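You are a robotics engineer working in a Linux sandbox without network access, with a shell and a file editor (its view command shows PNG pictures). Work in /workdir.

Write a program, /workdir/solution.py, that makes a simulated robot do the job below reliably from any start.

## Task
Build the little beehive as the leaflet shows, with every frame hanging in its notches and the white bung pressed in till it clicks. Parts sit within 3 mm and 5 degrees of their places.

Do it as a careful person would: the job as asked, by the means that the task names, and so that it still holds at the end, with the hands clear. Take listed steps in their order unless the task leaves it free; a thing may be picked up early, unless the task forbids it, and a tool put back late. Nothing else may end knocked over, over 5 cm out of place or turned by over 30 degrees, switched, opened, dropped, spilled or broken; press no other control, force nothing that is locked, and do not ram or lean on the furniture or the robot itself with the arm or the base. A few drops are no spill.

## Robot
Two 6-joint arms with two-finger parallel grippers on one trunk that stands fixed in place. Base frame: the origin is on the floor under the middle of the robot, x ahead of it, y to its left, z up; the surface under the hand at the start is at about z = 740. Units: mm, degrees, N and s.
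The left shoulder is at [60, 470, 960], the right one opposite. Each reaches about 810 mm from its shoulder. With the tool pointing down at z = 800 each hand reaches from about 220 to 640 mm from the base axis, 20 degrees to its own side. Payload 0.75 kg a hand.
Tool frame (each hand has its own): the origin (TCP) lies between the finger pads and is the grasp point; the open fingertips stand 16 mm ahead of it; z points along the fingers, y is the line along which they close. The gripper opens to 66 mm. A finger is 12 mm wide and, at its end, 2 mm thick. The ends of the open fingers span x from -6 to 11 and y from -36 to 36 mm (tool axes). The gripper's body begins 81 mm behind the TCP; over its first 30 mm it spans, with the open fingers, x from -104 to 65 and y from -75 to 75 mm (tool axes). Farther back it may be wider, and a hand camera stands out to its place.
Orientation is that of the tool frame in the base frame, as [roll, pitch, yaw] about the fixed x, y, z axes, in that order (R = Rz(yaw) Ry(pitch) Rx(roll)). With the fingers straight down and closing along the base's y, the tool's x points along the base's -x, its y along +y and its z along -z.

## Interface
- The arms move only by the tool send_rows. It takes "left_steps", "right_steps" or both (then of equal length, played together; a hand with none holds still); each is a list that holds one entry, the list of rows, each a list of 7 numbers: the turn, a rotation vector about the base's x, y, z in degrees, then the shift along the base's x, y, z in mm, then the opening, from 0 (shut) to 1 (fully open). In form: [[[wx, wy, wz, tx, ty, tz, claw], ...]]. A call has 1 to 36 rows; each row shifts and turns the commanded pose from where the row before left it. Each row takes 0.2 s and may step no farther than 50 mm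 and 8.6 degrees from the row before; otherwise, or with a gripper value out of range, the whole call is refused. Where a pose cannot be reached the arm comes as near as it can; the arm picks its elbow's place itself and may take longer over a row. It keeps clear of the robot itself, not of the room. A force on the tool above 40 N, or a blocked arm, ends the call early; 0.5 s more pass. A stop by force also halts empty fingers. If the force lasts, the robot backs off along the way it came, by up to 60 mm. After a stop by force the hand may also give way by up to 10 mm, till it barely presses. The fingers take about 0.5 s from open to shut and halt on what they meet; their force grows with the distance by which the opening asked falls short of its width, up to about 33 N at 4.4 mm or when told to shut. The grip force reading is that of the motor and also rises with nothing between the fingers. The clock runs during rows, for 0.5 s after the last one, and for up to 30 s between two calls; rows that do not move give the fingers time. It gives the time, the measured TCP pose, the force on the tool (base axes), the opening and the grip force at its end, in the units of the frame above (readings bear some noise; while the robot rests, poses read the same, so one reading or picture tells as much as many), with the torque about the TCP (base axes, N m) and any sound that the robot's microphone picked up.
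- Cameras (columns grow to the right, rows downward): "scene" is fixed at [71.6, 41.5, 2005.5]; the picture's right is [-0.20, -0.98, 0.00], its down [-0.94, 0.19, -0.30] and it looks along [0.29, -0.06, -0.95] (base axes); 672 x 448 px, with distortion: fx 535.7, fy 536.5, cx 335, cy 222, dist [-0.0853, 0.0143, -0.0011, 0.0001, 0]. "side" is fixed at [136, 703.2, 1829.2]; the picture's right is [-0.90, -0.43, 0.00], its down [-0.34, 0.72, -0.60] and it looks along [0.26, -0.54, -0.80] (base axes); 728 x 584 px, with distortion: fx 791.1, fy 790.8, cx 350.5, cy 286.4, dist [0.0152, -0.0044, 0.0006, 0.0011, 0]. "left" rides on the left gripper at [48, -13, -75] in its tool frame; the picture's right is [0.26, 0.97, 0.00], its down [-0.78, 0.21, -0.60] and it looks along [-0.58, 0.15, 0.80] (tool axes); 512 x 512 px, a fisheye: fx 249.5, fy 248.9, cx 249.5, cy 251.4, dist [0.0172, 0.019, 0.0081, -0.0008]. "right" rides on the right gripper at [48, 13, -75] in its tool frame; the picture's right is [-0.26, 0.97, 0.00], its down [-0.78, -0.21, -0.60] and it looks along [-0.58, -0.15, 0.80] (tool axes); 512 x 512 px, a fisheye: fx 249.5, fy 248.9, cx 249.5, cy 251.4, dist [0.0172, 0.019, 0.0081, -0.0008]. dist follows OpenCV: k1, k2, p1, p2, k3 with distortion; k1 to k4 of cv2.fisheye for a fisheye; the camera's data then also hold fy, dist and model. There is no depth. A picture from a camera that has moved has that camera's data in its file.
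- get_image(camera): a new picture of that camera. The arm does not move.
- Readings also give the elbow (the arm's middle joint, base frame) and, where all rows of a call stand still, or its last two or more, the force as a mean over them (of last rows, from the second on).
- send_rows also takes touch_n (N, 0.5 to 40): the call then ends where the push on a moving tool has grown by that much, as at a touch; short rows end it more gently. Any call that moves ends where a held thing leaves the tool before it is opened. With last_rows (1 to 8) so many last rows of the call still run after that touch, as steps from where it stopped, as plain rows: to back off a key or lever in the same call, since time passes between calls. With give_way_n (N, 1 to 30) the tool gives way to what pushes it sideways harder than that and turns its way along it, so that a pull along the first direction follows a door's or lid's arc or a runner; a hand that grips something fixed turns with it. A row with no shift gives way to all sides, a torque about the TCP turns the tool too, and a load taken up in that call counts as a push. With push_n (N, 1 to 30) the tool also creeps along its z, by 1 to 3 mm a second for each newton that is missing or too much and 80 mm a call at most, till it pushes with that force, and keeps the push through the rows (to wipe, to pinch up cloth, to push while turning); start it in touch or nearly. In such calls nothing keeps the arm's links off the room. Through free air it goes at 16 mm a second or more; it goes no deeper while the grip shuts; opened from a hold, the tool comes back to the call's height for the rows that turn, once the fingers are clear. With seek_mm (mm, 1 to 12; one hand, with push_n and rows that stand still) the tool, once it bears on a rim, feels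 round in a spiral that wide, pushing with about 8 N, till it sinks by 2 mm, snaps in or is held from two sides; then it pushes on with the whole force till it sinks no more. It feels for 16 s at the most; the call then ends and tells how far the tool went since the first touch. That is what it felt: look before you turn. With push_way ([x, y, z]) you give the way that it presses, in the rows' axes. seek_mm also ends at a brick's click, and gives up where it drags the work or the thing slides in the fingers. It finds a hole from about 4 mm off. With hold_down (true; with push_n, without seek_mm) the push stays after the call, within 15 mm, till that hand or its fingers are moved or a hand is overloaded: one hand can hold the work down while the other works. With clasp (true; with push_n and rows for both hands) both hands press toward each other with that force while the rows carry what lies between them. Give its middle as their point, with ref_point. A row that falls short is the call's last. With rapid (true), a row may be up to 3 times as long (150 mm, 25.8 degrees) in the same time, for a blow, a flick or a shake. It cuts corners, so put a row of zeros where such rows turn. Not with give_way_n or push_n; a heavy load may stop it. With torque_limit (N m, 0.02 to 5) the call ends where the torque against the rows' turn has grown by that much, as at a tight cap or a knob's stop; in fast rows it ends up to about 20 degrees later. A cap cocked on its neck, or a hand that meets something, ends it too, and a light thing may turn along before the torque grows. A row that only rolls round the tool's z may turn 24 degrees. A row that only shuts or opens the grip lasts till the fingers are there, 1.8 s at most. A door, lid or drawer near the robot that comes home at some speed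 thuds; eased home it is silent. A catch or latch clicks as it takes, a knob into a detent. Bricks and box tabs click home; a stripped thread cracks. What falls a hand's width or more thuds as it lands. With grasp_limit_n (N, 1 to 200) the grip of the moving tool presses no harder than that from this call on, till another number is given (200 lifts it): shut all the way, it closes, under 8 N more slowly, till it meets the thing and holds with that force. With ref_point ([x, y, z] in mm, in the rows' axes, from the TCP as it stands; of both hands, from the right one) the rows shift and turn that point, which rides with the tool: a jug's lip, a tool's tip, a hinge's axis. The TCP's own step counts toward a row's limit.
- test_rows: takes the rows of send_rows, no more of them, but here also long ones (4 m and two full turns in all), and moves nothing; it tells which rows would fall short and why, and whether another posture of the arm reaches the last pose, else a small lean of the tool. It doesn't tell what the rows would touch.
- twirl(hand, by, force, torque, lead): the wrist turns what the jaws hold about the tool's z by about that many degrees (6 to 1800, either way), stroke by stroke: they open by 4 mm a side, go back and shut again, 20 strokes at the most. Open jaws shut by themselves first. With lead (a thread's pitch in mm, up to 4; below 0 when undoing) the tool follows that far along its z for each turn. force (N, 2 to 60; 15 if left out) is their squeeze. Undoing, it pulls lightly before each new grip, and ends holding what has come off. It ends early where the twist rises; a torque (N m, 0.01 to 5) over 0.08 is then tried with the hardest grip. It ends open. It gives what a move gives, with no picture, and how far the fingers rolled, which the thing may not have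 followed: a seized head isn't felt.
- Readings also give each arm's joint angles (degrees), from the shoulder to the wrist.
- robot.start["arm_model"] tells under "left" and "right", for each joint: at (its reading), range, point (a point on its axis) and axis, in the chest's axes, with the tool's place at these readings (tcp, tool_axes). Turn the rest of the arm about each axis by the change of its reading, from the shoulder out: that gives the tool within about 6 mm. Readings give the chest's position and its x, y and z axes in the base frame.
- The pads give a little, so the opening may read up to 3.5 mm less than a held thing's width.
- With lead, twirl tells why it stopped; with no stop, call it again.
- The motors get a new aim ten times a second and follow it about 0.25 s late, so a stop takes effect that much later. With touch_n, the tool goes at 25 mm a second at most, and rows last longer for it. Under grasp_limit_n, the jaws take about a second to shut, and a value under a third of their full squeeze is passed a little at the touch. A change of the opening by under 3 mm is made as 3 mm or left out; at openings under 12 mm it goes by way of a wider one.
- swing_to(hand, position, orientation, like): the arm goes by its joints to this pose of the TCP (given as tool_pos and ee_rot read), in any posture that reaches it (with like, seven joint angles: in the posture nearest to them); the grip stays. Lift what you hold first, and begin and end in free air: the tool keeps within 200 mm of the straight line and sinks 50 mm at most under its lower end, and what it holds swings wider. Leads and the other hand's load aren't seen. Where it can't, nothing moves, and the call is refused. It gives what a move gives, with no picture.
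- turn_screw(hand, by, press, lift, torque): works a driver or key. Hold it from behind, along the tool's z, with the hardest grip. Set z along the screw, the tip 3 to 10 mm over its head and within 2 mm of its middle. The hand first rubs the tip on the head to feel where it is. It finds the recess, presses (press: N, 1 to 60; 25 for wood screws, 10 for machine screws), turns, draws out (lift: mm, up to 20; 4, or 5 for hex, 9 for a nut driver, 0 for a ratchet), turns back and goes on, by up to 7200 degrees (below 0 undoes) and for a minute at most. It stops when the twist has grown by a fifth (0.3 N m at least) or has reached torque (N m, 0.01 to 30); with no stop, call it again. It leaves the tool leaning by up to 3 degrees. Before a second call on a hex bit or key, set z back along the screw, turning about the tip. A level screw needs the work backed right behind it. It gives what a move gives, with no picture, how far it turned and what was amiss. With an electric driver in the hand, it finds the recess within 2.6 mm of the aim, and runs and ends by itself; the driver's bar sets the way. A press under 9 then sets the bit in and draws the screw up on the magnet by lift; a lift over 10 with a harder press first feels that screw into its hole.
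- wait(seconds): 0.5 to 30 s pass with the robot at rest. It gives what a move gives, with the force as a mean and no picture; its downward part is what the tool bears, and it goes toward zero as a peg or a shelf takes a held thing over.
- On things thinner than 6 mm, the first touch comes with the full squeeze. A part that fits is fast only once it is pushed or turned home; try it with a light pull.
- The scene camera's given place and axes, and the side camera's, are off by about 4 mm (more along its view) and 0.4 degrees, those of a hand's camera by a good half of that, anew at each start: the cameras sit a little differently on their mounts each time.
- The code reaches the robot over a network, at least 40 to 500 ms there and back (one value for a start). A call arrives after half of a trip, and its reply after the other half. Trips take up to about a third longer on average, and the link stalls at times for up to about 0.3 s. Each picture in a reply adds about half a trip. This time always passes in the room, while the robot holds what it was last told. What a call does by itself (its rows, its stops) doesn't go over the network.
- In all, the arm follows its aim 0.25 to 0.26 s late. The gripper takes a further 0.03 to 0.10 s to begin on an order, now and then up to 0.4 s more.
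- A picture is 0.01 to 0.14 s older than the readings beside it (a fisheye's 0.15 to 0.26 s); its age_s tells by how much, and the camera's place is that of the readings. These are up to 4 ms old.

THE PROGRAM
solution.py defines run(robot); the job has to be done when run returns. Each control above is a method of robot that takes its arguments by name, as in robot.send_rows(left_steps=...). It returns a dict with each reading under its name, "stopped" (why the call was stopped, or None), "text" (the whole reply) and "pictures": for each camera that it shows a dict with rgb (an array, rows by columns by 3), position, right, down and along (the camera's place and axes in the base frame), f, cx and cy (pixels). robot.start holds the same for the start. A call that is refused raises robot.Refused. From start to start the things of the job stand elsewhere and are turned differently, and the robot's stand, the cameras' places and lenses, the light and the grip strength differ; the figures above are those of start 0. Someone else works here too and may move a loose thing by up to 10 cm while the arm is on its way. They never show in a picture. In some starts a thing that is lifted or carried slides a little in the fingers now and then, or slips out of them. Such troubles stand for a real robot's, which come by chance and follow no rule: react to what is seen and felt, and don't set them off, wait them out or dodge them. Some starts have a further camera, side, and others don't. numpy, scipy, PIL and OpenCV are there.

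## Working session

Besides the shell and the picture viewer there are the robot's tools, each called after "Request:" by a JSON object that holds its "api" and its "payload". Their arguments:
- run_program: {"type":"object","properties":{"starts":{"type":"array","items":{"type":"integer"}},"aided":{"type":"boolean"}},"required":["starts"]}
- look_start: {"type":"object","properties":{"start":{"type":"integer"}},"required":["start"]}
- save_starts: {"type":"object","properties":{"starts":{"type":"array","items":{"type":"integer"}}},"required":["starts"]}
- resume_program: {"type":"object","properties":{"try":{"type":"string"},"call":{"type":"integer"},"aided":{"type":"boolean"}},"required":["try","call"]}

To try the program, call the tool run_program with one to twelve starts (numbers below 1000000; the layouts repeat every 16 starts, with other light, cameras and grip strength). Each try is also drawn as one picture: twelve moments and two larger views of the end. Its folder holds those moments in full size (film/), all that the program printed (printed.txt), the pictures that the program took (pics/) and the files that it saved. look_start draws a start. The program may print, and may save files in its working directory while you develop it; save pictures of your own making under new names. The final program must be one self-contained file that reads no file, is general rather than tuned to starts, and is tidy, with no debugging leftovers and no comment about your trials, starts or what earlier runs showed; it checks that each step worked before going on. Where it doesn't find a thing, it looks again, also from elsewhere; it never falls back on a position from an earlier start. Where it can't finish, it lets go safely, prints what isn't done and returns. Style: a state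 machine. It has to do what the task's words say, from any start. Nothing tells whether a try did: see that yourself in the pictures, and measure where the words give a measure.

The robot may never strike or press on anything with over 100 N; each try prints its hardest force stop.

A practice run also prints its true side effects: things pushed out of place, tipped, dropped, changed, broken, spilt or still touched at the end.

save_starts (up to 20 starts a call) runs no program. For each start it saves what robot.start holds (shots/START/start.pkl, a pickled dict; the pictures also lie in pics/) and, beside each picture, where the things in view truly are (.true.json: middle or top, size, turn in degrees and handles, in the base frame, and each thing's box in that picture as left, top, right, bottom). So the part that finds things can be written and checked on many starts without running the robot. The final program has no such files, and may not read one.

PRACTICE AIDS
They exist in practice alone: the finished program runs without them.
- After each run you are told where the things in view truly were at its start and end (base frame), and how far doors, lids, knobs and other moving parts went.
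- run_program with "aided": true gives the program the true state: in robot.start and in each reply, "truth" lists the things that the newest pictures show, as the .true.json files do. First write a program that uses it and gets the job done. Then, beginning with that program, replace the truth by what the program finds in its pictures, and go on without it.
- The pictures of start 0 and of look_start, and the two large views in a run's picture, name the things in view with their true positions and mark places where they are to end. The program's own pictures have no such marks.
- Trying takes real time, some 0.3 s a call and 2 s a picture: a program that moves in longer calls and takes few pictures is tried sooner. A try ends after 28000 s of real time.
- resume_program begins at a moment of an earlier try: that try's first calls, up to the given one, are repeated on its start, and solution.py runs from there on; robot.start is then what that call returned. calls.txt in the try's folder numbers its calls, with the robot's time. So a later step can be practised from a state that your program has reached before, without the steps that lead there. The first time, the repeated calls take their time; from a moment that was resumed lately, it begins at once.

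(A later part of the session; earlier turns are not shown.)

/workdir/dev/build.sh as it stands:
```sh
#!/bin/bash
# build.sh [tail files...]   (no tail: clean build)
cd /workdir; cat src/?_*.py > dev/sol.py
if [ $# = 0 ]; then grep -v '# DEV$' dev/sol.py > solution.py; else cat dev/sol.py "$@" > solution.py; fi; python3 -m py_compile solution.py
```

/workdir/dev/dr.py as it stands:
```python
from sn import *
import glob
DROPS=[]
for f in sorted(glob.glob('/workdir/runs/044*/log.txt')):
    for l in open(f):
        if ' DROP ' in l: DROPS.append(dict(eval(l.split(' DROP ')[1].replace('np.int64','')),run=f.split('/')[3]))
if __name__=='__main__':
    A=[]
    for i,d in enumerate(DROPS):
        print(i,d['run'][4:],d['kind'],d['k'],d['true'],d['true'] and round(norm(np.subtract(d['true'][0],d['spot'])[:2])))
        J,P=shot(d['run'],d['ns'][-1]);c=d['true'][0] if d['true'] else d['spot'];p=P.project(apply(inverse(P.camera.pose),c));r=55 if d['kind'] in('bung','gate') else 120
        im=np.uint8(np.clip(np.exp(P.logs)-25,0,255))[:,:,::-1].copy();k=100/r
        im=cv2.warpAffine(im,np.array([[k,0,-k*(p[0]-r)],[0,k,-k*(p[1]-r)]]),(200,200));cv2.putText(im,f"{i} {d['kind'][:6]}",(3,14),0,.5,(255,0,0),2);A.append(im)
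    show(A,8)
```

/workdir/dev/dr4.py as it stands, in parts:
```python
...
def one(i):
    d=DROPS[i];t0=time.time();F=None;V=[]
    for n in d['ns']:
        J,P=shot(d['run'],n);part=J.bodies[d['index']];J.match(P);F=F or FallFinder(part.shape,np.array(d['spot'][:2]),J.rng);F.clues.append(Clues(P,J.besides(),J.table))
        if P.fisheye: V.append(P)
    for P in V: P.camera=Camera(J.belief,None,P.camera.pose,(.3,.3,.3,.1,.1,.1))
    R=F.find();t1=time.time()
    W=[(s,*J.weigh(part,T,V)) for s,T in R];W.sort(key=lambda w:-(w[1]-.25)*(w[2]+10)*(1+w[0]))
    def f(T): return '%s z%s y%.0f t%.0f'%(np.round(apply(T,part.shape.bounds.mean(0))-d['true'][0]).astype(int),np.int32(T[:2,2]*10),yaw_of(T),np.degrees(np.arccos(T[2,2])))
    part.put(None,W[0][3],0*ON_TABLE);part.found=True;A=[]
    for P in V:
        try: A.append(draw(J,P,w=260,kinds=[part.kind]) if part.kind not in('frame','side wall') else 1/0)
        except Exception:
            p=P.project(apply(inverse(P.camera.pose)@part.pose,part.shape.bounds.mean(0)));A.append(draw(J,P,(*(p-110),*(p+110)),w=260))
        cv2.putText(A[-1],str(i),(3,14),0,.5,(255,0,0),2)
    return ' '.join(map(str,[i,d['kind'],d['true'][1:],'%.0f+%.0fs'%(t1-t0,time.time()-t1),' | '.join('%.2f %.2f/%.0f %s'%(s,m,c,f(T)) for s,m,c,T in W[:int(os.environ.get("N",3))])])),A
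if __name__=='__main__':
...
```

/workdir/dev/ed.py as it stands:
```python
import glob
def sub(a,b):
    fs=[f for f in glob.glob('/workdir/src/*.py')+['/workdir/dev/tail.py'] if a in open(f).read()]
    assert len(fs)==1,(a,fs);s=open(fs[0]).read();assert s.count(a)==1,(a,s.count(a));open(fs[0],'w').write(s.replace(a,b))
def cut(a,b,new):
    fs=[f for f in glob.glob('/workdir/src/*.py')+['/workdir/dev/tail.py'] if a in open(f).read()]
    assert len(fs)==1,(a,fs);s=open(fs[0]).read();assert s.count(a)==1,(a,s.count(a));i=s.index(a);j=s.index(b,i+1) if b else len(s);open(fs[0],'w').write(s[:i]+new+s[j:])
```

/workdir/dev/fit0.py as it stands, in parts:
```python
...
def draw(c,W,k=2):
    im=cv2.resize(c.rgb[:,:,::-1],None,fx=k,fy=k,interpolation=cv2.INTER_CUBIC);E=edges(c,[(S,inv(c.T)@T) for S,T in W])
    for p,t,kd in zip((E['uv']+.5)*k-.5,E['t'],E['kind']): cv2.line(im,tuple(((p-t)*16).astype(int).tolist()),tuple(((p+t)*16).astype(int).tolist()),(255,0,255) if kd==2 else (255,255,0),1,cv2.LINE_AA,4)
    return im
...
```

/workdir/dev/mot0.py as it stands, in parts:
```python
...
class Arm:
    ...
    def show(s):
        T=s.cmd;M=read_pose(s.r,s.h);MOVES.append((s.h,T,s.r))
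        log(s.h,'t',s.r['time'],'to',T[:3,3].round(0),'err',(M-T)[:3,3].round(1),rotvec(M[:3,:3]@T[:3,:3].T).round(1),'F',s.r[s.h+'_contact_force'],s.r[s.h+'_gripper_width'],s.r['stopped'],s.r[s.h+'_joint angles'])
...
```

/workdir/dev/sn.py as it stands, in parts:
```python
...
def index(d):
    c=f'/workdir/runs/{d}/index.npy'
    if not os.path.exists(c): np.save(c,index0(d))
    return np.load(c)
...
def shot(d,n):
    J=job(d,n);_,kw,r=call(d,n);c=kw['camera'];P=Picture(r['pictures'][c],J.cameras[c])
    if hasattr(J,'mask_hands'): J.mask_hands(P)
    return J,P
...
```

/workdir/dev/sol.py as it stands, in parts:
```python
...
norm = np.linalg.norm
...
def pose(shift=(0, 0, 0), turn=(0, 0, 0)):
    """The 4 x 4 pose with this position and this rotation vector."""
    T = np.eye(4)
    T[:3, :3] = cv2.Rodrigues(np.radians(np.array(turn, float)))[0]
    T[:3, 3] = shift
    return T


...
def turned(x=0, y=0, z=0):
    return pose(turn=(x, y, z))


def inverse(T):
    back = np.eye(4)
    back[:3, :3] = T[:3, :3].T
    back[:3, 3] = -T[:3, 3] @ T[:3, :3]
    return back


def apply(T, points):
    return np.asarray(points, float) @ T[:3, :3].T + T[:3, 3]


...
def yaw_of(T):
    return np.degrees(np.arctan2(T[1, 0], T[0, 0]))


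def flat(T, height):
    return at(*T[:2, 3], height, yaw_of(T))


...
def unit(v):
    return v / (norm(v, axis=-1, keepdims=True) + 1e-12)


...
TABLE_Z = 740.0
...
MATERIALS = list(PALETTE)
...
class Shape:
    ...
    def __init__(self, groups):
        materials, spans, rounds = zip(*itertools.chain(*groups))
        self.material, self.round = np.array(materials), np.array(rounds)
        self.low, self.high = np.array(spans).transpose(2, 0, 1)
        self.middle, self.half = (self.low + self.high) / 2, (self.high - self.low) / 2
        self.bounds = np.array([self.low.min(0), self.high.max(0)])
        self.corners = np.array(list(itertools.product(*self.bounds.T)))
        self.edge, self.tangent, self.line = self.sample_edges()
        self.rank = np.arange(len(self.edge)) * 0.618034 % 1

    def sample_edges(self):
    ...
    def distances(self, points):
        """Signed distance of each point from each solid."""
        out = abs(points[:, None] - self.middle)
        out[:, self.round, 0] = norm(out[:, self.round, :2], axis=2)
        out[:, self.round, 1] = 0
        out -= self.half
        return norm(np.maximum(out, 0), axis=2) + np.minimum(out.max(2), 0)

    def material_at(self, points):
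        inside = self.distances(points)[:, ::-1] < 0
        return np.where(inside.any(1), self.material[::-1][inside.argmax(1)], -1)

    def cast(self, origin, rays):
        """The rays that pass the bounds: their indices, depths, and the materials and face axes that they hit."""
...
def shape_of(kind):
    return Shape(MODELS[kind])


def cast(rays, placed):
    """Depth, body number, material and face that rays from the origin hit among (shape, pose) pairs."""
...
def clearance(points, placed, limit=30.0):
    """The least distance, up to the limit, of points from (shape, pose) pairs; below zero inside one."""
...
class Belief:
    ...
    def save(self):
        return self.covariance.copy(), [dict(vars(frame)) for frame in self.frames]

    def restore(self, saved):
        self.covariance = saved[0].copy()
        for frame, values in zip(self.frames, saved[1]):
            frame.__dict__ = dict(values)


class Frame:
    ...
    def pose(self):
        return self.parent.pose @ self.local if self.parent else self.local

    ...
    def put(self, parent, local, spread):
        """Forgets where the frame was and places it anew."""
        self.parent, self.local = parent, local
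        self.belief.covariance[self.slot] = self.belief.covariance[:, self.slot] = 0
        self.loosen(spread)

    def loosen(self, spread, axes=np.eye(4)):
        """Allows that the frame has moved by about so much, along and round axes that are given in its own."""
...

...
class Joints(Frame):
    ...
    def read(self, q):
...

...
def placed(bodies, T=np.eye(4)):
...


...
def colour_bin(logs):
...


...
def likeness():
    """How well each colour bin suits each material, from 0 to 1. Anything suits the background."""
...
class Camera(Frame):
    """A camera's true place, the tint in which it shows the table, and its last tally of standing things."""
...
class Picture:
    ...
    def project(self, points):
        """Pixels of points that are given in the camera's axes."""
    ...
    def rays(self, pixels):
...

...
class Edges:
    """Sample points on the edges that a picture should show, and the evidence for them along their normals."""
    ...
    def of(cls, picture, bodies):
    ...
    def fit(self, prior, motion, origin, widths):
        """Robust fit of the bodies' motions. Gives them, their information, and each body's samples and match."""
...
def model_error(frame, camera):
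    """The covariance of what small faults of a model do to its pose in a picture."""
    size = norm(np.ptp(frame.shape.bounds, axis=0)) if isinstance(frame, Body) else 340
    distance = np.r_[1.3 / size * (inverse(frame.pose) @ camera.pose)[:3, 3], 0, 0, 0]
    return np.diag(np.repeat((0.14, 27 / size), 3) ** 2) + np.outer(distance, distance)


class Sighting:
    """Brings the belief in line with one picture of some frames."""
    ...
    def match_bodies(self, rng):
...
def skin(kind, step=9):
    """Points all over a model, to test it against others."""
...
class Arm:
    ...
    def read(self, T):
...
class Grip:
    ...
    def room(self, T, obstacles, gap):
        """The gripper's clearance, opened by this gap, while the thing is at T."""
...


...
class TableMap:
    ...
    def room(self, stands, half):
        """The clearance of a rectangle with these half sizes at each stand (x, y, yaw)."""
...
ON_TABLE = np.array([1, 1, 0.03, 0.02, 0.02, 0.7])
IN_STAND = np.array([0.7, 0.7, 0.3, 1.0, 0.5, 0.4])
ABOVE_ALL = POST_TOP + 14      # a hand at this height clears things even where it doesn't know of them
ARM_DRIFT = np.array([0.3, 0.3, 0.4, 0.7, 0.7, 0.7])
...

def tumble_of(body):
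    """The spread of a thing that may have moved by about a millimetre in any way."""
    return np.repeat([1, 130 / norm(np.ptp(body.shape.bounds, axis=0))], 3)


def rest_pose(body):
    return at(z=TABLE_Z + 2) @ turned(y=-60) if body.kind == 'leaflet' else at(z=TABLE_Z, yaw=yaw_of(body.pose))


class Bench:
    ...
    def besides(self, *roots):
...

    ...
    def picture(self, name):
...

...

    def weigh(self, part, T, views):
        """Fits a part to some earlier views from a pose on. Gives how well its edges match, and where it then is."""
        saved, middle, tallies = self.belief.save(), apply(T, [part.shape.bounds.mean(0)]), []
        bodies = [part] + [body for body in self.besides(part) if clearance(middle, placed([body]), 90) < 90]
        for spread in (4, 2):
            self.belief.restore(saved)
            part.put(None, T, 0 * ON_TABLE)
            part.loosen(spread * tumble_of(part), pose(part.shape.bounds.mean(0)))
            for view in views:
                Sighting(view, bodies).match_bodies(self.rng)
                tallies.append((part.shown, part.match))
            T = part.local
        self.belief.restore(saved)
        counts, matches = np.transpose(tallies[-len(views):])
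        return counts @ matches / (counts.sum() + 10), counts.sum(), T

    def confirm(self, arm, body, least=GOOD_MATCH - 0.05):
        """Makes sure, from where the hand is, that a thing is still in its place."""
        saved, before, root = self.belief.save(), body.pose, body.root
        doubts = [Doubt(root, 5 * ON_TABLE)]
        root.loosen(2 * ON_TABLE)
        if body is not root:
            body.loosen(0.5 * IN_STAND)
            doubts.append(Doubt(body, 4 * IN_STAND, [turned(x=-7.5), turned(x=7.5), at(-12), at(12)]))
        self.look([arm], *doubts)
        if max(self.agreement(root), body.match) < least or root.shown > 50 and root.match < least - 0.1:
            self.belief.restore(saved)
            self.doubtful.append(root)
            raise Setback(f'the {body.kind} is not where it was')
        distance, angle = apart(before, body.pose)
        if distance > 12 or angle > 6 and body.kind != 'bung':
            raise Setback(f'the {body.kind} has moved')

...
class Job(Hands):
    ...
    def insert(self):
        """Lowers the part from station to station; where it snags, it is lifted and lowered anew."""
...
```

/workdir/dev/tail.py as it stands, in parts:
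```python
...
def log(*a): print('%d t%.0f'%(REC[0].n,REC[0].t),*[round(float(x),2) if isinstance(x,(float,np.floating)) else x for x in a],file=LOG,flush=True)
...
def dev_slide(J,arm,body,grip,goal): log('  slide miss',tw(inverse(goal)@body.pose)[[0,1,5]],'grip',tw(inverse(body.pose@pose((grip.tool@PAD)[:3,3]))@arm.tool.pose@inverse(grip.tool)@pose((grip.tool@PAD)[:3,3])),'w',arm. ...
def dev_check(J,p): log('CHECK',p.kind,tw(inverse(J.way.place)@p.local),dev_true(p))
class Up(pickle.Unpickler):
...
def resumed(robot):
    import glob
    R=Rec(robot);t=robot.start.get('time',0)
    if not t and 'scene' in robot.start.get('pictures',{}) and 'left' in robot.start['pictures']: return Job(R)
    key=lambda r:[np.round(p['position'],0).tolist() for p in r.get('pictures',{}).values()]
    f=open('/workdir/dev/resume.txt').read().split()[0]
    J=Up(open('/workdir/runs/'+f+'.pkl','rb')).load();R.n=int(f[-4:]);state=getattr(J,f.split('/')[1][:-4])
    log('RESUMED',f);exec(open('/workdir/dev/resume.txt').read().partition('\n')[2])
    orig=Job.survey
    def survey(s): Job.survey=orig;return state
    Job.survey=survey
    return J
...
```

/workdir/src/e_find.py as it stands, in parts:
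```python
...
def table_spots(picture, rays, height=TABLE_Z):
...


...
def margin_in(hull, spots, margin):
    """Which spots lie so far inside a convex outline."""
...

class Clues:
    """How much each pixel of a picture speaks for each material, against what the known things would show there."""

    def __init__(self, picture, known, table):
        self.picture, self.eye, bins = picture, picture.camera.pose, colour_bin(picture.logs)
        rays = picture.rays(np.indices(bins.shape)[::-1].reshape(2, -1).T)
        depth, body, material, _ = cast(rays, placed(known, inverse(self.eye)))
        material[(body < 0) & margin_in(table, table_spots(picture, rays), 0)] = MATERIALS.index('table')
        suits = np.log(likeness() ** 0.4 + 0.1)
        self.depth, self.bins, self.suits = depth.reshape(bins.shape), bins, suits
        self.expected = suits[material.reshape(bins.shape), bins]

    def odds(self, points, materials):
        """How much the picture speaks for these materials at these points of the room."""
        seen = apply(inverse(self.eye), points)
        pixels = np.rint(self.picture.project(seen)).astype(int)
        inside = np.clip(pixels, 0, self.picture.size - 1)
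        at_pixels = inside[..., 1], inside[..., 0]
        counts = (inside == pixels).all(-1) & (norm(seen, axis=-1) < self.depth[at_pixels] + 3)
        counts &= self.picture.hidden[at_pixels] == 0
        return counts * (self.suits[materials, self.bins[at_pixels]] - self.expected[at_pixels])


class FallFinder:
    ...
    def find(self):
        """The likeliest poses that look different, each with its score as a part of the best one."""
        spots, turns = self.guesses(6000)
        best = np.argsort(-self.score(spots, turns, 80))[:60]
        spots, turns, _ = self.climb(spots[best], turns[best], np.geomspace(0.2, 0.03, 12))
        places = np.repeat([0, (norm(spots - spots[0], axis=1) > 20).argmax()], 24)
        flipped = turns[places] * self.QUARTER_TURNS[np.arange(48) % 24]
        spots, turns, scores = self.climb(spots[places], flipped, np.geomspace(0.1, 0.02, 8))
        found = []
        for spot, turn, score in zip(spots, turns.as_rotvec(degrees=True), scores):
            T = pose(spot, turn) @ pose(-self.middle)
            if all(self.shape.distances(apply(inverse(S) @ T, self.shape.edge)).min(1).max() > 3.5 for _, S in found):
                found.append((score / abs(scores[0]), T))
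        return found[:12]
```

```bash
cd /workdir/dev; export OMP_NUM_THREADS=1 OPENBLAS_NUM_THREADS=1; cat > /tmp/e.py <<'E'
import sys;sys.path.insert(0,'/workdir/dev')
from ed import *
cut('class Clues:','    def odds(','''class Clues:
    """What each pixel of a picture says about a missing part, against what the known things would show there."""

    def __init__(self, picture, known, table):
        self.picture, self.eye, bins = picture, picture.camera.pose, colour_bin(picture.logs)
        self.rays = picture.rays(np.indices(bins.shape)[::-1].reshape(2, -1).T)
        depth, body, material, _ = cast(self.rays, placed(known, inverse(self.eye)))
        material[(body < 0) & margin_in(table, table_spots(picture, self.rays), 0)] = MATERIALS.index('table')
        self.depth, self.bins, self.suits = depth.reshape(bins.shape), bins, np.log(likeness() ** 0.4 + 0.1)
        self.expected = self.suits[material.reshape(bins.shape), bins]
        self.contours = cv2.Canny(np.uint8(np.clip(90 * picture.logs - 280, 0, 255)), 20, 40, L2gradient=True) > 0

    def stray_edges(self, part):
        """The length, in samples, of the edges that the picture shows on what should be a part's plain faces."""
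        depth = cast(self.rays, placed([part], inverse(self.eye)))[0].reshape(self.depth.shape)
        plain = cv2.erode(np.uint8(depth < self.depth) & 1 - self.picture.hidden, np.ones((5, 5)))
        for pixel in np.int32(np.rint(Edges.of(self.picture, [part]).pixel)):
            cv2.circle(plain, pixel, 3, 0, -1)
        return (plain & self.contours).sum() / 4

''')
cut('''        found = []
        for spot, turn, score in zip(spots''',None,'''        return [(score / abs(scores[0]), pose(spot, turn) @ pose(-self.middle))
                for spot, turn, score in zip(spots[:20], turns.as_rotvec(degrees=True), scores)]
''')
sub('The likeliest poses that look different, each','The likeliest poses, each')
cut('    def weigh(self','    def confirm(self','''    def weigh(self, part, T, clues):
        """Fits a part to earlier views from a pose on. Gives what speaks for it, its match, and where it then is."""
        saved, middle = self.belief.save(), pose(part.shape.bounds.mean(0))
        near = [body for body in self.besides(part) if clearance(apply(T, part.shape.corners), placed([body]), 60) < 60]
        for spread in SPREADS:
            self.belief.restore(saved)
            part.put(None, T, 0 * ON_TABLE)
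            part.loosen(spread * tumble_of(part), middle)
            count = matched = 0
            for view in self.rng.permutation(clues):
                Sighting(view.picture, [part, *near]).match_bodies(self.rng)
                count, matched = count + part.shown, matched + part.shown * part.match
            T = part.local
        stray = sum(view.stray_edges(part) for view in clues)
        self.belief.restore(saved)
        return matched / (count + 10), count, stray, T

''')
sub('ABOVE_ALL = ','SPREADS = (6, 3, 2)\nABOVE_ALL = ')
E
python3 /tmp/e.py; ./build.sh dev/tail.py
python3 - <<'E'
s=open('dr4.py').read()
s=s.replace("J.weigh(part,T,V)","J.weigh(part,T,F.clues[-2:])").replace("-(w[1]-.25)*(w[2]+10)*(1+w[0])","-((w[1]-.25)*(w[2]+10)*(1+w[0])/2-.5*w[3])").replace("W[0][3]","W[0][4]").replace("'%.2f %.2f/%.0f %s'%(s,m,c,f(T)) for s,m,c,T","'%.2f %.2f/%.0f s%.0f %s'%(s,m,c,st,f(T)) for s,m,c,st,T")
s=s.replace("    def f(T)","    U=[]\n    for w in W:\n        if all(part.shape.distances(apply(inverse(u[4])@w[4],part.shape.edge)).min(1).max()>3 for u in U): U.append(w)\n    W=U\n    def f(T)")
open('dr4.py','w').write(s)
E
python3 dr4.py 0 3 4 6 10 12 14 16 17 18 23 25 29 30 32 33 35 28
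```

```text
0 bung (-105.0, 90) 5+2s 0.96 0.69/50 s3 [ 8 11 -1] z[-9  2] y-103 t90 | 0.97 0.57/62 s13 [ 4 11  1] z[ 3 -1] y-162 t160 | 0.88 0.58/51 s16 [ 4 11 -1] z[ 9 -2] y99 t78
3 frame (-86.0, 0) 5+5s 1.00 0.75/347 s290 [ 4 12  0] z[0 0] y-85 t0 | 0.10 0.06/216 s192 [-3 30  2] z[0 0] y-12 t5 | 0.70 0.39/345 s323 [ 5 15 -5] z[0 0] y95 t179
4 entrance wall (-103.0, 0) 4+6s 0.83 0.73/248 s45 [ 2 12  0] z[0 0] y-102 t0 | 1.00 0.72/179 s51 [10 11 -1] z[0 0] y78 t0 | 0.90 0.61/215 s61 [10 11  0] z[0 0] y-102 t180
6 feeder (-128.0, 90) 4+4s 0.94 0.82/170 s86 [2 3 0] z[-6 -7] y103 t90 | 1.00 0.75/219 s119 [ 2  3 -1] z[6 7] y-8 t90 | 0.69 0.38/181 s79 [  0 -13   7] z[-7  6] y151 t80
10 bung (157.0, 180) 4+3s 0.91 0.81/59 s7 [9 2 0] z[0 0] y52 t177 | 0.93 0.80/49 s28 [ 9  2 -5] z[0 0] y69 t4 | 0.86 0.72/47 s38 [10  0 -4] z[-4  7] y-157 t57
12 bung (-129.0, 90) 4+2s 0.90 0.79/50 s6 [2 1 0] z[-7  6] y53 t88 | 0.89 0.62/57 s12 [-1  2  2] z[4 6] y-30 t130 | 0.80 0.62/55 s14 [-1  3  2] z[2 0] y134 t165
14 gate (-65.0, 180) 4+5s 1.00 0.80/129 s50 [3 0 0] z[0 0] y-65 t180 | 0.59 0.60/120 s52 [3 0 0] z[0 0] y115 t0 | 0.62 0.64/116 s73 [-14  -8   0] z[0 0] y-65 t1
16 entrance wall (-168.0, 95) 4+8s 0.82 0.78/226 s88 [5 0 0] z[-1  9] y-168 t96 | 0.95 0.57/305 s76 [3 1 7] z[-1  9] y12 t96 | 0.82 0.66/231 s122 [5 0 0] z[ 1 -9] y12 t84
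17 feeder (155.0, 90) 4+4s 1.00 0.81/214 s70 [ 3 -1 -1] z[-9  4] y119 t90 | 0.94 0.81/212 s115 [ 4 -1 -1] z[ 9 -4] y153 t89 | 0.80 0.55/191 s172 [-3 14 -1] z[-4 -9] y94 t90
18 gate (-90.0, 90) 4+2s 1.00 0.75/120 s32 [4 0 0] z[9 0] y-91 t90 | 0.34 0.43/109 s44 [ 5  1 -2] z[9 0] y87 t92 | 0.24 0.25/125 s20 [ 8 -9  6] z[8 5] y-99 t95
23 gate (31.0, 96) 4+3s 1.00 0.64/104 s10 [ 4  4 -1] z[ 0 -9] y32 t97 | 0.71 0.46/109 s35 [ 8  6 -4] z[ 2 -9] y22 t106 | 0.53 0.29/106 s8 [15  2  1] z[ 0 -9] y-165 t101
25 side wall (-90.0, 22) 4+6s 0.25 0.40/138 s40 [-14 -10  -4] z[-1  0] y90 t172 | 0.82 0.43/313 s132 [-5  6 11] z[-4  0] y-90 t27 | -0.01 0.18/117 s86 [-24 -24  -2] z[0 0] y78 t2
29 frame (-100.0, 38) 4+6s 1.00 0.74/290 s1016 [-10   7   0] z[-6  1] y80 t38 | 0.57 0.12/217 s732 [ -4  -8 -14] z[9 1] y-84 t80 | 0.51 0.08/239 s720 [  6  -9 -15] z[-9  0] y-89 t99
30 side wall (-87.0, 0) 4+5s 0.87 0.73/177 s362 [-9  6  0] z[0 0] y93 t180 | 0.67 0.71/183 s361 [-9  6  0] z[0 0] y-87 t180 | 0.65 0.55/182 s308 [-10   8  -2] z[0 0] y-87 t178
32 crown board (106.0, 17) 4+5s 0.93 0.86/375 s254 [-1 -8 -1] z[-2  0] y106 t17 | 0.98 0.83/263 s380 [  4  -7 -15] z[2 0] y-74 t163 | 0.52 0.03/360 s262 [18  1 -5] z[0 0] y-168 t1
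33 gate (-81.0, 69) 4+6s 0.97 0.86/120 s2 [ 2 -8 -1] z[-9  0] y-80 t68 | 0.94 0.82/121 s0 [ 2 -8 -1] z[9 0] y100 t112 | 0.95 0.65/138 s4 [ 8 -1 16] z[-9  0] y100 t69
35 side wall (-90.0, 0) 4+5s 0.87 0.75/191 s28 [ 3 -8 -1] z[0 0] y-90 t1 | 1.00 0.61/193 s44 [ 3 -7 -1] z[0 0] y90 t2 | 0.74 0.64/205 s64 [ 1 -8 -1] z[0 0] y90 t178
28 gate (-176.0, 69) 4+3s 0.63 0.75/56 s0 [-12   6   2] z[ 0 -9] y4 t114 | 1.00 0.70/43 s0 [-12   6   2] z[0 8] y-175 t65 | 0.55 0.65/60 s0 [-8  4 10] z[ 1 -8] y-176 t120
```

```bash
cd /workdir/dev; export OMP_NUM_THREADS=1 OPENBLAS_NUM_THREADS=1; cat > dr5.py <<'E'
from dr import *
A=[]
for i in (6,17,29,30,32,25):
    d=DROPS[i]
    for n in d['ns'][-2:]:
        J,P=shot(d['run'],n);p=np.int32(np.clip(P.project(apply(inverse(P.camera.pose),d['true'][0])),110,400))
        for lo,bl in((20,0),(25,1.)):
            L=cv2.GaussianBlur(P.logs,(0,0),bl) if bl else P.logs
            C=cv2.Canny(np.uint8(np.clip(90*L-280,0,255)),lo,2*lo,L2gradient=True)>0
            im=np.uint8(np.clip(np.exp(P.logs)-25,0,255))[:,:,::-1].copy();im[C]=(255,0,0)
            A.append(im[p[1]-110:p[1]+110,p[0]-110:p[0]+110])
show(A,8)
E
python3 dr5.py
```

```text
(no output)
```

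View /workdir/dev/a.png

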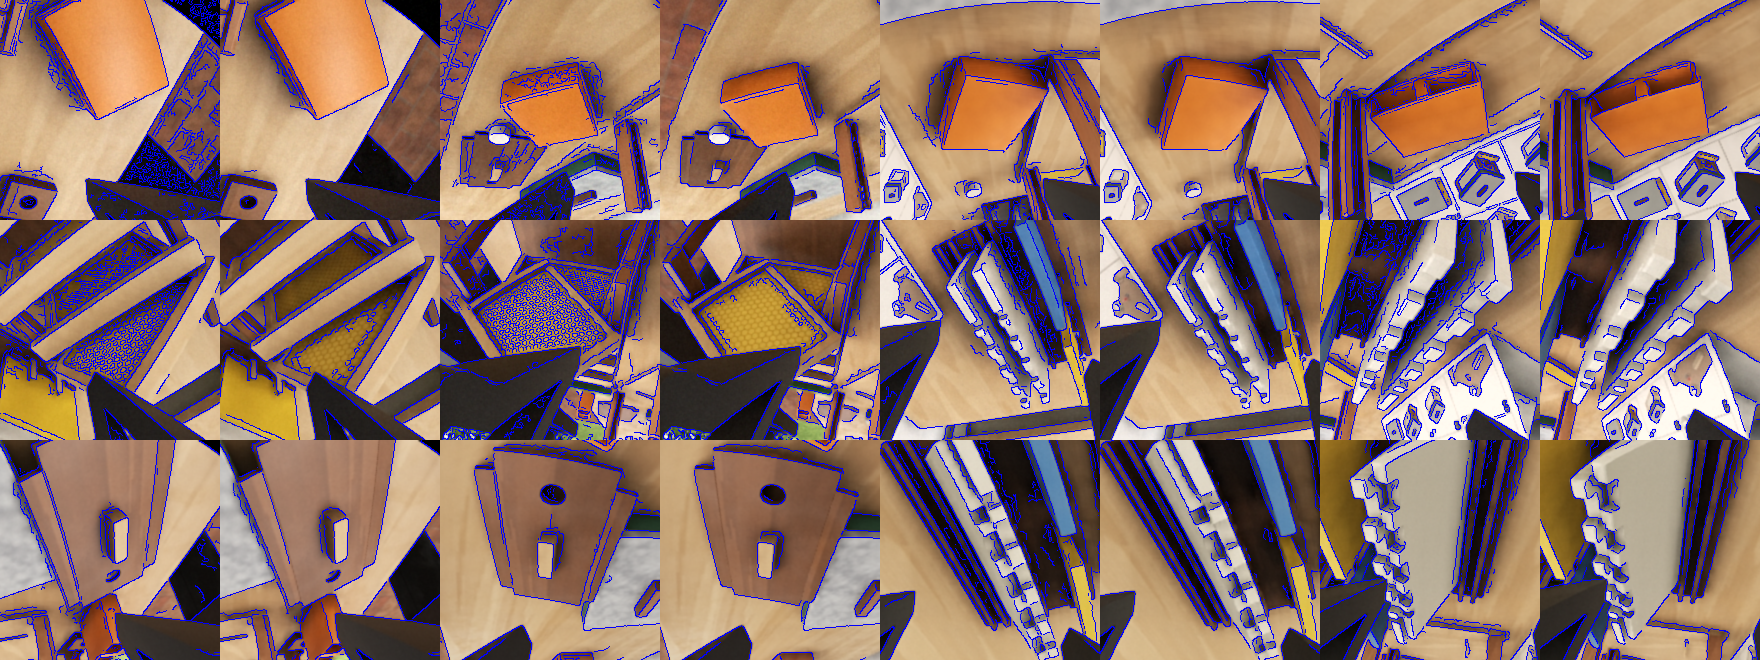

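```bash
cd /workdir/dev; export OMP_NUM_THREADS=1 OPENBLAS_NUM_THREADS=1; cat > /tmp/e.py <<'E'
import sys;sys.path.insert(0,'/workdir/dev')
from ed import *
cut('    def weigh(self','    def confirm(self','')
sub('SPREADS = (6, 3, 2)\n','')
cut('def tumble_of(body):','def rest_pose(body):','')
sub('''        self.corners = np.array(list(itertools.product(*self.bounds.T)))
''','''        self.corners = np.array(list(itertools.product(*self.bounds.T)))
        self.centre, self.size = pose(self.bounds.mean(0)), norm(np.ptp(self.bounds, axis=0))
        self.tumble = np.repeat([1, 130 / self.size], 3)       # the spread that moves its corners by a millimetre
''')
sub("size = norm(np.ptp(frame.shape.bounds, axis=0)) if isinstance(frame, Body) else 340","size = frame.shape.size if isinstance(frame, Body) else 340")
cut('class Clues:',None,'''class Clues:
    """What each pixel of a picture says about a missing part, against what the known things would show there."""

    def __init__(self, picture, known, table):
        self.picture, self.eye, bins = picture, picture.camera.pose, colour_bin(picture.logs)
        picture.camera = Camera(picture.camera.belief, None, self.eye, (0.3, 0.3, 0.3, 0.1, 0.1, 0.1))     # stays here
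        self.rays = picture.rays(np.indices(bins.shape)[::-1].reshape(2, -1).T)
        depth, body, material, _ = cast(self.rays, placed(known, inverse(self.eye)))
        material[(body < 0) & margin_in(table, table_spots(picture, self.rays), 0)] = MATERIALS.index('table')
        self.depth, self.bins, self.suits = depth.reshape(bins.shape), bins, np.log(likeness() ** 0.4 + 0.1)
        self.expected = self.suits[material.reshape(bins.shape), bins]
        soft = np.uint8(np.clip(90 * cv2.GaussianBlur(picture.logs, (0, 0), 1.2) - 280, 0, 255))
        self.contours = (cv2.Canny(soft, 27, 50, L2gradient=True) > 0) & (picture.hidden == 0)

    def odds(self, points, materials):
        """How much the picture speaks for these materials at these points of the room."""
        seen = apply(inverse(self.eye), points)
        pixels = np.rint(self.picture.project(seen)).astype(int)
        inside = np.clip(pixels, 0, self.picture.size - 1)
        at_pixels = inside[..., 1], inside[..., 0]
        counts = (inside == pixels).all(-1) & (norm(seen, axis=-1) < self.depth[at_pixels] + 3)
        counts &= self.picture.hidden[at_pixels] == 0
        return counts * (self.suits[materials, self.bins[at_pixels]] - self.expected[at_pixels])

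    def stray_edges(self, part):
        """The length, in edge samples, of the contours that cross what should be a part's plain faces."""
        depth = cast(self.rays, placed([part], inverse(self.eye)))[0].reshape(self.depth.shape)
        plain = cv2.erode(np.uint8(depth < self.depth), np.ones((5, 5)))
        for pixel in np.int32(np.rint(Edges.of(self.picture, [part]).pixel)):
            cv2.circle(plain, pixel, 3, 0, -1)
        return (plain & self.contours).sum() / 4


class FallFinder:
    """Searches the clues of several pictures at once for a part that has fallen and may lie or lean in any way."""
    SAMPLES = 400
    QUARTER_TURNS = Rotation.create_group('O')

    def __init__(self, part, others, rng):
        self.part, self.others, self.rng, self.clues, shape = part, others, rng, [], part.shape
        areas = shape.half.prod(1, keepdims=True) / shape.half
        solid, axis = np.unravel_index(rng.choice(areas.size, self.SAMPLES, p=areas.ravel() / areas.sum()), areas.shape)
        inner, across = rng.uniform(-1, 1, (self.SAMPLES, 3)), np.eye(3)[axis]
        normals, curved = across * np.sign(inner), shape.round[solid] & (axis < 2)
        normals[curved], across[curved] = unit(inner[curved] * (1, 1, 0)), (1, 1, 0)
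        points = shape.middle[solid] + shape.half[solid] * np.where(across, normals, inner)
        outer = np.all([(shape.material_at(points + step * normals) < 0) == (step > 0) for step in range(-1, 32, 2)], 0)
        self.points, self.normals = apply(inverse(shape.centre), points[outer]), normals[outer]
        self.material, self.origin = shape.material[solid[outer]], (part.pose @ shape.centre)[:2, 3]

    def score(self, spots, turns, count=200):
        """How well the colours bear out so many of the part's points, with its centre at spots and so turned."""
        matrices, total = turns.inv().as_matrix(), 0
        points, normals = self.points[:count] @ matrices + spots[:, None], self.normals[:count] @ matrices
        for clues in self.clues:
            facing = np.maximum((unit(clues.eye[:3, 3] - points) * normals).sum(2), 0)
            total += (clues.odds(points, self.material[:count]) * facing).mean(1)
        nearness = 1 / (1 + (norm(spots[:, :2] - self.origin, axis=1) / 250) ** 2)
        return nearness * total / len(self.clues) - (points[..., 2] < TABLE_Z - 2).mean(1)

    def guesses(self, count):
        """Places that put some point of the part where the pictures show that point's colour."""
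        rng, trials = self.rng, 40 * count
        marks = np.c_[rng.normal(self.origin, 100, (trials, 2)), TABLE_Z + rng.triangular(0, 0, 160, trials)]
        which = rng.integers(len(self.points), size=trials)
        votes = sum(clues.odds(marks, self.material[which]) for clues in self.clues)
        chosen = np.argsort(-votes)[np.int32(600 * rng.random(count) ** 3)]
        turns = (Rotation.from_euler('z', rng.uniform(0, 2 * np.pi, (count, 1)))
                 * Rotation.from_rotvec(rng.normal(0, 0.35, (count, 3)) * rng.integers(2, size=(count, 1)))
                 * self.QUARTER_TURNS[rng.integers(24, size=count)])
        return marks[chosen] - turns.apply(self.points[which[chosen]]), turns

    def climb(self, spots, turns, steps):
        """Improves each of some guesses, and gives them with the best first."""
        best, radius = np.arange(len(spots)), norm(self.points, axis=1).mean()
        for step in steps:
            tries = np.repeat(best, 20)
            moves = self.rng.normal(0, step, (2, len(tries), 3)) * (np.arange(len(tries)) % 20 > 0)[:, None]
            spots, turns = spots[tries] + radius * moves[0], turns[tries] * Rotation.from_rotvec(moves[1])
            scores = self.score(spots, turns)
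            best = scores.reshape(-1, 20).argmax(1) + np.arange(0, len(tries), 20)
        best = best[np.argsort(-scores[best])]
        return spots[best], turns[best]

    def by_colour(self):
        """The poses that suit the colours best: each of the two likeliest places, turned every way."""
        spots, turns = self.guesses(6000)
        best = np.argsort(-self.score(spots, turns, 80))[:60]
        spots, turns = self.climb(spots[best], turns[best], np.geomspace(0.2, 0.03, 12))
        places = np.repeat([0, (norm(spots - spots[0], axis=1) > 20).argmax()], 24)
        turns = turns[places] * self.QUARTER_TURNS[np.arange(48) % 24]
        spots, turns = self.climb(spots[places], turns, np.geomspace(0.1, 0.02, 8))
        return [T @ inverse(self.part.shape.centre) for T in map(pose, spots[:16], turns.as_rotvec(degrees=True))]

    def weigh(self, T):
        """Fits the part's edges to the hands' views from a pose on. Gives the fit's worth, its match and its pose."""
        part, shape, saved = self.part, self.part.shape, self.part.belief.save()
        near = [body for body in self.others if clearance(apply(T, shape.corners), placed([body]), 60) < 60]
        views = [clues for clues in self.clues if clues.picture.fisheye]
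        for spread in (6, 3, 2):
            part.belief.restore(saved)
            part.put(None, T, np.zeros(6))
            part.loosen(spread * shape.tumble, shape.centre)
            count = matched = 0
            for view in self.rng.permutation(views):
                Sighting(view.picture, [part, *near]).match_bodies(self.rng)
                count, matched = count + part.shown, matched + part.shown * part.match
            T = part.local
        edges = matched - 0.4 * count - sum(view.stray_edges(part) for view in views)
        colours, = self.score((T @ shape.centre)[None, :3, 3], Rotation.from_matrix(T[None, :3, :3]))
        part.belief.restore(saved)
        dev_weigh(self, T, colours, edges / shape.size, count, matched)  # DEV
        return edges / shape.size + 4 * colours, matched / (count + 10), T

    def settle(self):
        """Puts the part where it most likely is, and gives how well its edges match there."""
        part, centre = self.part, self.part.shape.centre
        best = max(map(self.weigh, [part.pose, *self.by_colour()]), key=lambda fit: fit[0])
        flips = [best[2] @ centre @ turned(*turn) @ inverse(centre) for turn in 180 * np.eye(3)]
        _, match, T = max(best, *map(self.weigh, flips), key=lambda fit: fit[0])
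        part.put(None, T, np.zeros(6))
        part.loosen(part.shape.tumble, centre)
        return match
''')
sub("def dev_check(J,p)","WEIGHS=[]\ndef dev_weigh(F,*a): WEIGHS.append(a)\ndef dev_check(J,p)")
E
python3 /tmp/e.py; ./build.sh dev/tail.py
cat > dr4.py <<'E'
from dr import *
import time,multiprocessing as mp
def one(i):
    d=DROPS[i];t0=time.time();V=[]
    for n in d['ns']:
        J,P=shot(d['run'],n);J.match(P);V.append((P,P.camera.pose))
    part=J.bodies[d['index']];F=FallFinder(part,J.besides(part),np.random.default_rng(int(os.environ.get('S',0))))
    for P,T in V: P.camera=Camera(J.belief,None,T,(0,)*6);F.clues.append(Clues(P,F.others,J.table))
    V=[P for P,T in V if P.fisheye];del S.WEIGHS[:];t1=time.time();m=F.settle()
    W=sorted(S.WEIGHS,key=lambda w:-4*w[1]-w[2]);U=[]
    for w in W:
        if all(part.shape.distances(apply(inverse(u[0])@w[0],part.shape.edge)).min(1).max()>3 for u in U): U.append(w)
    def f(T): return '%s z%s y%.0f t%.0f'%(np.round(apply(T,part.shape.bounds.mean(0))-d['true'][0]).astype(int),np.int32(T[:2,2]*10),yaw_of(T),np.degrees(np.arccos(T[2,2])))
    part.found=True;A=[];np.save(f'drops/pose{i}.npy',part.pose)
    for P in V:
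        p=P.project(apply(inverse(P.camera.pose)@part.pose,part.shape.bounds.mean(0)));r=part.shape.size*.6;A.append(draw(J,P,(*(p-r),*(p+r)),w=260))
        cv2.putText(A[-1],str(i),(3,14),0,.5,(255,0,0),2)
    return ' '.join(map(str,[i,d['kind'],d['true'][1:],'%.0fs m%.2f'%(time.time()-t1,m),' | '.join('c%.2f e%.2f %.2f/%.0f %s'%(4*c,e,mm/max(n,1),n,f(T)) for T,c,e,n,mm in U[:int(os.environ.get('N',2))])])),A
if __name__=='__main__':
    A=[]
    for s,a in mp.Pool(2).imap(one,list(map(int,sys.argv[1:]))): print(s,flush=True);A+=a
    show(A,6)
E
python3 dr4.py 0 1 3 4 5 6 10 11 12 14 16 17 18 20 21 23 25 28 29 30 31 32 33 34 35
```

```text
0 bung (-105.0, 90) 5s m0.68 c1.13 e0.42 0.83/47 [ 8 11 -1] z[-9  2] y-103 t90 | c1.07 e0.13 0.72/50 [ 5 11 -1] z[ 9 -2] y68 t79
1 feeder (74.0, 0) 7s m0.74 c1.39 e0.30 0.77/258 [ 8 10  0] z[0 0] y-106 t1 | c1.26 e-0.51 0.77/197 [ 7 10 -2] z[0 0] y-106 t179
3 frame (-86.0, 0) 8s m0.74 c0.59 e0.72 0.77/351 [ 4 12  0] z[0 0] y95 t0 | c0.45 e-0.46 0.36/358 [ 4 12  2] z[0 0] y95 t177
4 entrance wall (-103.0, 0) 8s m0.72 c0.86 e0.55 0.75/249 [ 2 12  1] z[0 0] y-102 t1 | c0.89 e0.31 0.75/184 [10 10  0] z[0 0] y78 t0
5 bung (128.0, 0) 6s m0.72 c1.40 e0.41 0.88/46 [2 3 5] z[0 0] y-18 t178 | c1.18 e0.35 0.99/34 [ 2  3 -1] z[0 0] y162 t1
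6 feeder (-128.0, 90) 7s m0.85 c1.25 e0.49 0.90/169 [2 3 0] z[-6 -7] y115 t90 | c1.33 e0.37 0.82/215 [ 2  3 -1] z[6 7] y-29 t90
10 bung (157.0, 180) 6s m0.81 c1.01 e0.52 0.95/55 [9 2 0] z[0 0] y-112 t177 | c0.53 e0.17 0.75/60 [ 8  4 -1] z[ 2 -7] y-169 t125
11 crown board (-86.0, 0) 7s m0.92 c0.85 e0.67 0.94/384 [10  2 -1] z[0 0] y-86 t0 | c0.56 e0.07 0.97/287 [ 10   2 -17] z[0 0] y94 t180
12 bung (-129.0, 90) 5s m0.76 c1.15 e0.48 0.92/48 [2 1 0] z[-8  5] y-129 t89 | c1.07 e0.16 0.69/61 [-1  2  3] z[2 6] y28 t137
14 gate (-65.0, 180) 8s m0.80 c1.00 e0.74 0.86/129 [3 0 0] z[0 0] y-65 t180 | c0.35 e0.14 0.74/115 [-14  -8   0] z[0 0] y-65 t0
16 entrance wall (-168.0, 95) 11s m0.78 c1.78 e0.52 0.82/226 [5 0 0] z[-1  9] y-168 t96 | c2.01 e0.28 0.60/305 [3 1 7] z[-1  9] y12 t96
17 feeder (155.0, 90) 7s m0.86 c2.06 e0.67 0.90/213 [ 3 -1 -1] z[-9  4] y2 t90 | c2.00 e0.46 0.85/217 [ 4 -1 -1] z[ 9 -4] y-24 t89
18 gate (-90.0, 90) 5s m0.76 c0.11 e0.62 0.82/120 [4 0 0] z[9 0] y-91 t90 | c0.12 e-0.18 0.55/126 [ 4 -1  4] z[9 0] y85 t95
20 end wall (-90.0, 9) 9s m0.89 c0.73 e0.61 0.95/170 [ 5 -1  0] z[1 0] y-90 t171 | c0.47 e0.22 0.68/132 [ 6  5 -6] z[0 9] y-178 t90
21 bung (27.0, 0) 4s m0.55 c1.74 e0.25 0.65/60 [5 6 5] z[-1 -7] y22 t131 | c1.70 e0.27 0.67/63 [6 4 4] z[-2 -4] y-146 t147
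23 gate (31.0, 96) 6s m0.69 c1.09 e0.54 0.76/108 [ 4  4 -1] z[ 1 -9] y34 t97 | c0.65 e-0.21 0.44/72 [17 -7 -7] z[-5 -1] y94 t36
25 side wall (-90.0, 22) 9s m0.53 c0.38 e-0.02 0.55/306 [-3  6  2] z[-4  0] y90 t29 | c0.26 e0.07 0.67/237 [2 6 4] z[-3  0] y-90 t23
28 gate (-176.0, 69) 6s m0.75 c0.69 e0.39 0.88/57 [-11   7   1] z[0 9] y-176 t66 | c0.39 e0.22 0.67/69 [-10   2  13] z[ 0 -8] y-177 t118
29 frame (-100.0, 38) 9s m0.74 c0.49 e0.27 0.76/290 [-10   7   0] z[-6  1] y80 t38 | c0.51 e-0.83 0.43/303 [-9  5 -2] z[6 0] y82 t142
30 side wall (-87.0, 0) 7s m0.90 c0.57 e-0.03 0.95/220 [-9  6  0] z[0 0] y-87 t0 | c0.72 e-0.49 0.68/226 [-9  7 -1] z[0 0] y93 t0
31 bung (107.0, 0) 9s m0.56 c0.65 e0.20 0.81/22 [ 3 -8  5] z[-2  1] y6 t162 | c0.64 e0.16 0.73/22 [  2 -10   5] z[0 7] y47 t132
32 crown board (106.0, 17) 7s m0.86 c1.10 e0.55 0.88/375 [-1 -8 -1] z[-2  0] y106 t17 | c1.05 e-0.10 0.86/262 [  4  -7 -15] z[2 0] y106 t163
33 gate (-81.0, 69) 9s m0.85 c1.33 e0.90 0.92/121 [ 2 -8 -1] z[-9  0] y-81 t68 | c1.19 e0.69 0.78/126 [  2 -11  -1] z[-9  0] y-74 t67
34 frame (147.0, 89) 10s m0.45 c0.26 e-0.77 0.46/446 [ -31 -152  100] z[-6  0] y-97 t38 | c0.31 e-0.87 0.44/440 [ -31 -152  101] z[-5  0] y83 t36
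35 side wall (-90.0, 0) 8s m0.75 c0.41 e0.28 0.79/191 [ 3 -8 -1] z[0 0] y-90 t1 | c0.43 e0.06 0.63/195 [ 3 -7 -1] z[0 0] y90 t1
```

```bash
cd /workdir/dev; export OMP_NUM_THREADS=1 OPENBLAS_NUM_THREADS=1; cat > /tmp/e.py <<'E'
import sys;sys.path.insert(0,'/workdir/dev')
from ed import *
cut("        edges = matched - 0.4 * count","    def settle(",'''        edges = (matched - 0.4 * count - sum(view.stray_edges(part) for view in views)) / shape.size
        colours, = self.score((T @ shape.centre)[None, :3, 3], Rotation.from_matrix(T[None, :3, :3]))
        gap = clearance(apply(T, skin(part.kind)), [*placed(near), (shape_of('table'), np.eye(4))], 8)
        resting = 0.05 * T[2, 2] - 0.06 * max(abs(gap) - 1.5, 0)
        part.belief.restore(saved)
        dev_weigh(self, T, 2.5 * colours + resting, edges, count, matched)  # DEV
        return edges + 2.5 * colours + resting, matched / (count + 10), T

''')
sub("""        _, match, T = max(best, *map(self.weigh, flips), key=lambda fit: fit[0])""","""        _, match, T = max(best, *map(self.weigh, [*flips, flat(best[2] @ centre, TABLE_Z)]), key=lambda fit: fit[0])""")
E
python3 /tmp/e.py; ./build.sh dev/tail.py; sed -i 's/-4\*w\[1\]/-w[1]/; s/(4\*c,e/(c,e/' dr4.py
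python3 dr4.py 0 4 5 6 10 12 16 17 18 20 21 23 25 26 28 30 31 35; S=1 N=1 python3 dr4.py 0 4 5 6 10 12 16 17 18 20 21 23 25 26 28 30 31 35
```

```text
0 bung (-105.0, 90) 5s m0.68 c0.70 e0.42 0.83/47 [ 8 11 -1] z[-9  2] y-103 t90 | c0.68 e0.13 0.72/50 [ 5 11 -1] z[ 9 -2] y68 t79
4 entrance wall (-103.0, 0) 9s m0.73 c0.59 e0.57 0.76/252 [ 2 13  0] z[0 0] y-102 t0 | c0.61 e0.31 0.75/184 [10 10  0] z[0 0] y78 t0
5 bung (128.0, 0) 7s m0.76 c0.77 e0.38 0.97/35 [ 2  3 -1] z[0 0] y166 t1 | c0.83 e0.27 0.72/45 [3 3 5] z[-2  0] y-15 t167
6 feeder (-128.0, 90) 7s m0.85 c0.78 e0.49 0.90/169 [2 3 0] z[-6 -7] y115 t90 | c0.83 e0.37 0.82/215 [ 2  3 -1] z[6 7] y-29 t90
10 bung (157.0, 180) 6s m0.82 c0.57 e0.54 0.96/56 [9 2 0] z[0 0] y68 t177 | c-0.06 e0.14 0.96/48 [ 9  2 -5] z[0 0] y-16 t5
12 bung (-129.0, 90) 6s m0.76 c0.72 e0.48 0.92/48 [2 1 0] z[-8  5] y-129 t89 | c0.58 e0.24 0.70/58 [-2  2  2] z[5 5] y-34 t127
16 entrance wall (-168.0, 95) 11s m0.78 c1.11 e0.52 0.82/226 [5 0 0] z[-1  9] y-168 t96 | c1.25 e0.28 0.60/305 [3 1 7] z[-1  9] y12 t96
17 feeder (155.0, 90) 7s m0.86 c1.29 e0.67 0.90/213 [ 3 -1 -1] z[-9  4] y2 t90 | c1.25 e0.46 0.85/217 [ 4 -1 -1] z[ 9 -4] y-24 t89
18 gate (-90.0, 90) 5s m0.76 c0.07 e0.62 0.82/120 [4 0 0] z[9 0] y-91 t90 | c-0.06 e-0.18 0.55/126 [ 4 -1  4] z[9 0] y85 t95
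20 end wall (-90.0, 9) 9s m0.89 c0.40 e0.62 0.95/173 [ 4 -1  0] z[-1  0] y90 t9 | c0.12 e0.22 0.68/132 [ 6  5 -6] z[0 9] y-178 t90
21 bung (27.0, 0) 4s m0.73 c0.89 e0.46 0.87/53 [3 7 6] z[-6 -3] y-111 t45 | c0.96 e0.31 0.66/60 [1 5 7] z[6 0] y-95 t141
23 gate (31.0, 96) 6s m0.69 c0.67 e0.54 0.76/108 [ 4  4 -1] z[ 1 -9] y34 t97 | c0.19 e-0.03 0.52/102 [ 4  4 -1] z[0 9] y-162 t87
25 side wall (-90.0, 22) 9s m0.78 c0.03 e0.25 0.82/193 [ 3  5 -1] z[-3  0] y90 t22 | c0.04 e0.07 0.67/237 [2 6 4] z[-3  0] y-90 t23
26 bung (79.0, 0) 6s m0.74 c0.83 e0.56 0.87/56 [-13   8   1] z[ 1 -2] y24 t17 | c0.89 e0.46 0.75/61 [-13   9   6] z[ 2 -5] y-152 t141
28 gate (-176.0, 69) 6s m0.75 c0.45 e0.39 0.88/57 [-11   7   1] z[0 9] y-176 t66 | c0.23 e-0.02 0.52/49 [-16  11   7] z[-8 -3] y-81 t73
30 side wall (-87.0, 0) 8s m0.91 c0.41 e-0.03 0.95/220 [-9  6  0] z[0 0] y-87 t0 | c0.50 e-0.49 0.68/226 [-9  6  0] z[0 0] y93 t0
31 bung (107.0, 0) 9s m0.56 c0.36 e0.20 0.81/22 [ 3 -8  5] z[-2  1] y6 t162 | c0.35 e0.18 1.00/14 [ 2 -7 -1] z[0 0] y6 t2
35 side wall (-90.0, 0) 8s m0.76 c0.30 e0.29 0.80/189 [ 3 -8 -1] z[0 0] y-90 t1 | c0.32 e0.06 0.63/195 [ 3 -7 -1] z[0 0] y90 t1
0 bung (-105.0, 90) 5s m0.70 c0.71 e0.47 0.85/50 [ 8 11 -1] z[-9  2] y75 t90
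4 entrance wall (-103.0, 0) 9s m0.73 c0.49 e0.57 0.76/252 [ 2 13  0] z[0 0] y-102 t0
5 bung (128.0, 0) 7s m0.61 c0.85 e0.30 0.73/50 [4 3 4] z[-4  0] y149 t154
6 feeder (-128.0, 90) 7s m0.86 c0.88 e0.50 0.91/171 [2 3 0] z[-6 -7] y-67 t90
10 bung (157.0, 180) 6s m0.82 c0.56 e0.57 0.96/60 [9 2 0] z[0 0] y61 t178
12 bung (-129.0, 90) 5s m0.80 c0.73 e0.56 0.96/51 [2 1 0] z[-7  6] y51 t90
16 entrance wall (-168.0, 95) 11s m0.79 c1.36 e0.52 0.82/226 [5 0 0] z[-1  9] y-168 t96
17 feeder (155.0, 90) 7s m0.85 c1.38 e0.65 0.89/213 [ 3 -1 -1] z[-9  4] y15 t90
18 gate (-90.0, 90) 5s m0.75 c0.16 e0.62 0.82/120 [4 0 0] z[9 0] y-91 t90
20 end wall (-90.0, 9) 9s m0.90 c0.43 e0.62 0.95/173 [ 4 -1  0] z[-1  0] y90 t9
21 bung (27.0, 0) 4s m0.70 c0.92 e0.48 0.84/51 [4 5 5] z[-4  4] y-26 t40
23 gate (31.0, 96) 6s m0.63 c0.65 e0.44 0.69/110 [ 4  4 -1] z[ 1 -9] y36 t98
25 side wall (-90.0, 22) 9s m0.54 c0.05 e0.04 0.56/308 [-3  4  5] z[-4  0] y-90 t29
26 bung (79.0, 0) 5s m0.61 c0.91 e0.41 0.71/61 [-13   5   5] z[3 6] y54 t134
28 gate (-176.0, 69) 6s m0.71 c0.49 e0.29 0.87/43 [-12   6   2] z[0 9] y-175 t65
30 side wall (-87.0, 0) 7s m0.30 c0.03 e-1.00 0.33/112 [ 84 -55  -5] z[0 3] y-172 t18
31 bung (107.0, 0) 8s m0.53 c0.36 e0.17 0.77/22 [ 3 -9  5] z[-3  3] y57 t151
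35 side wall (-90.0, 0) 8s m0.76 c0.28 e0.28 0.80/190 [ 3 -8 -1] z[0 0] y-90 t1
```

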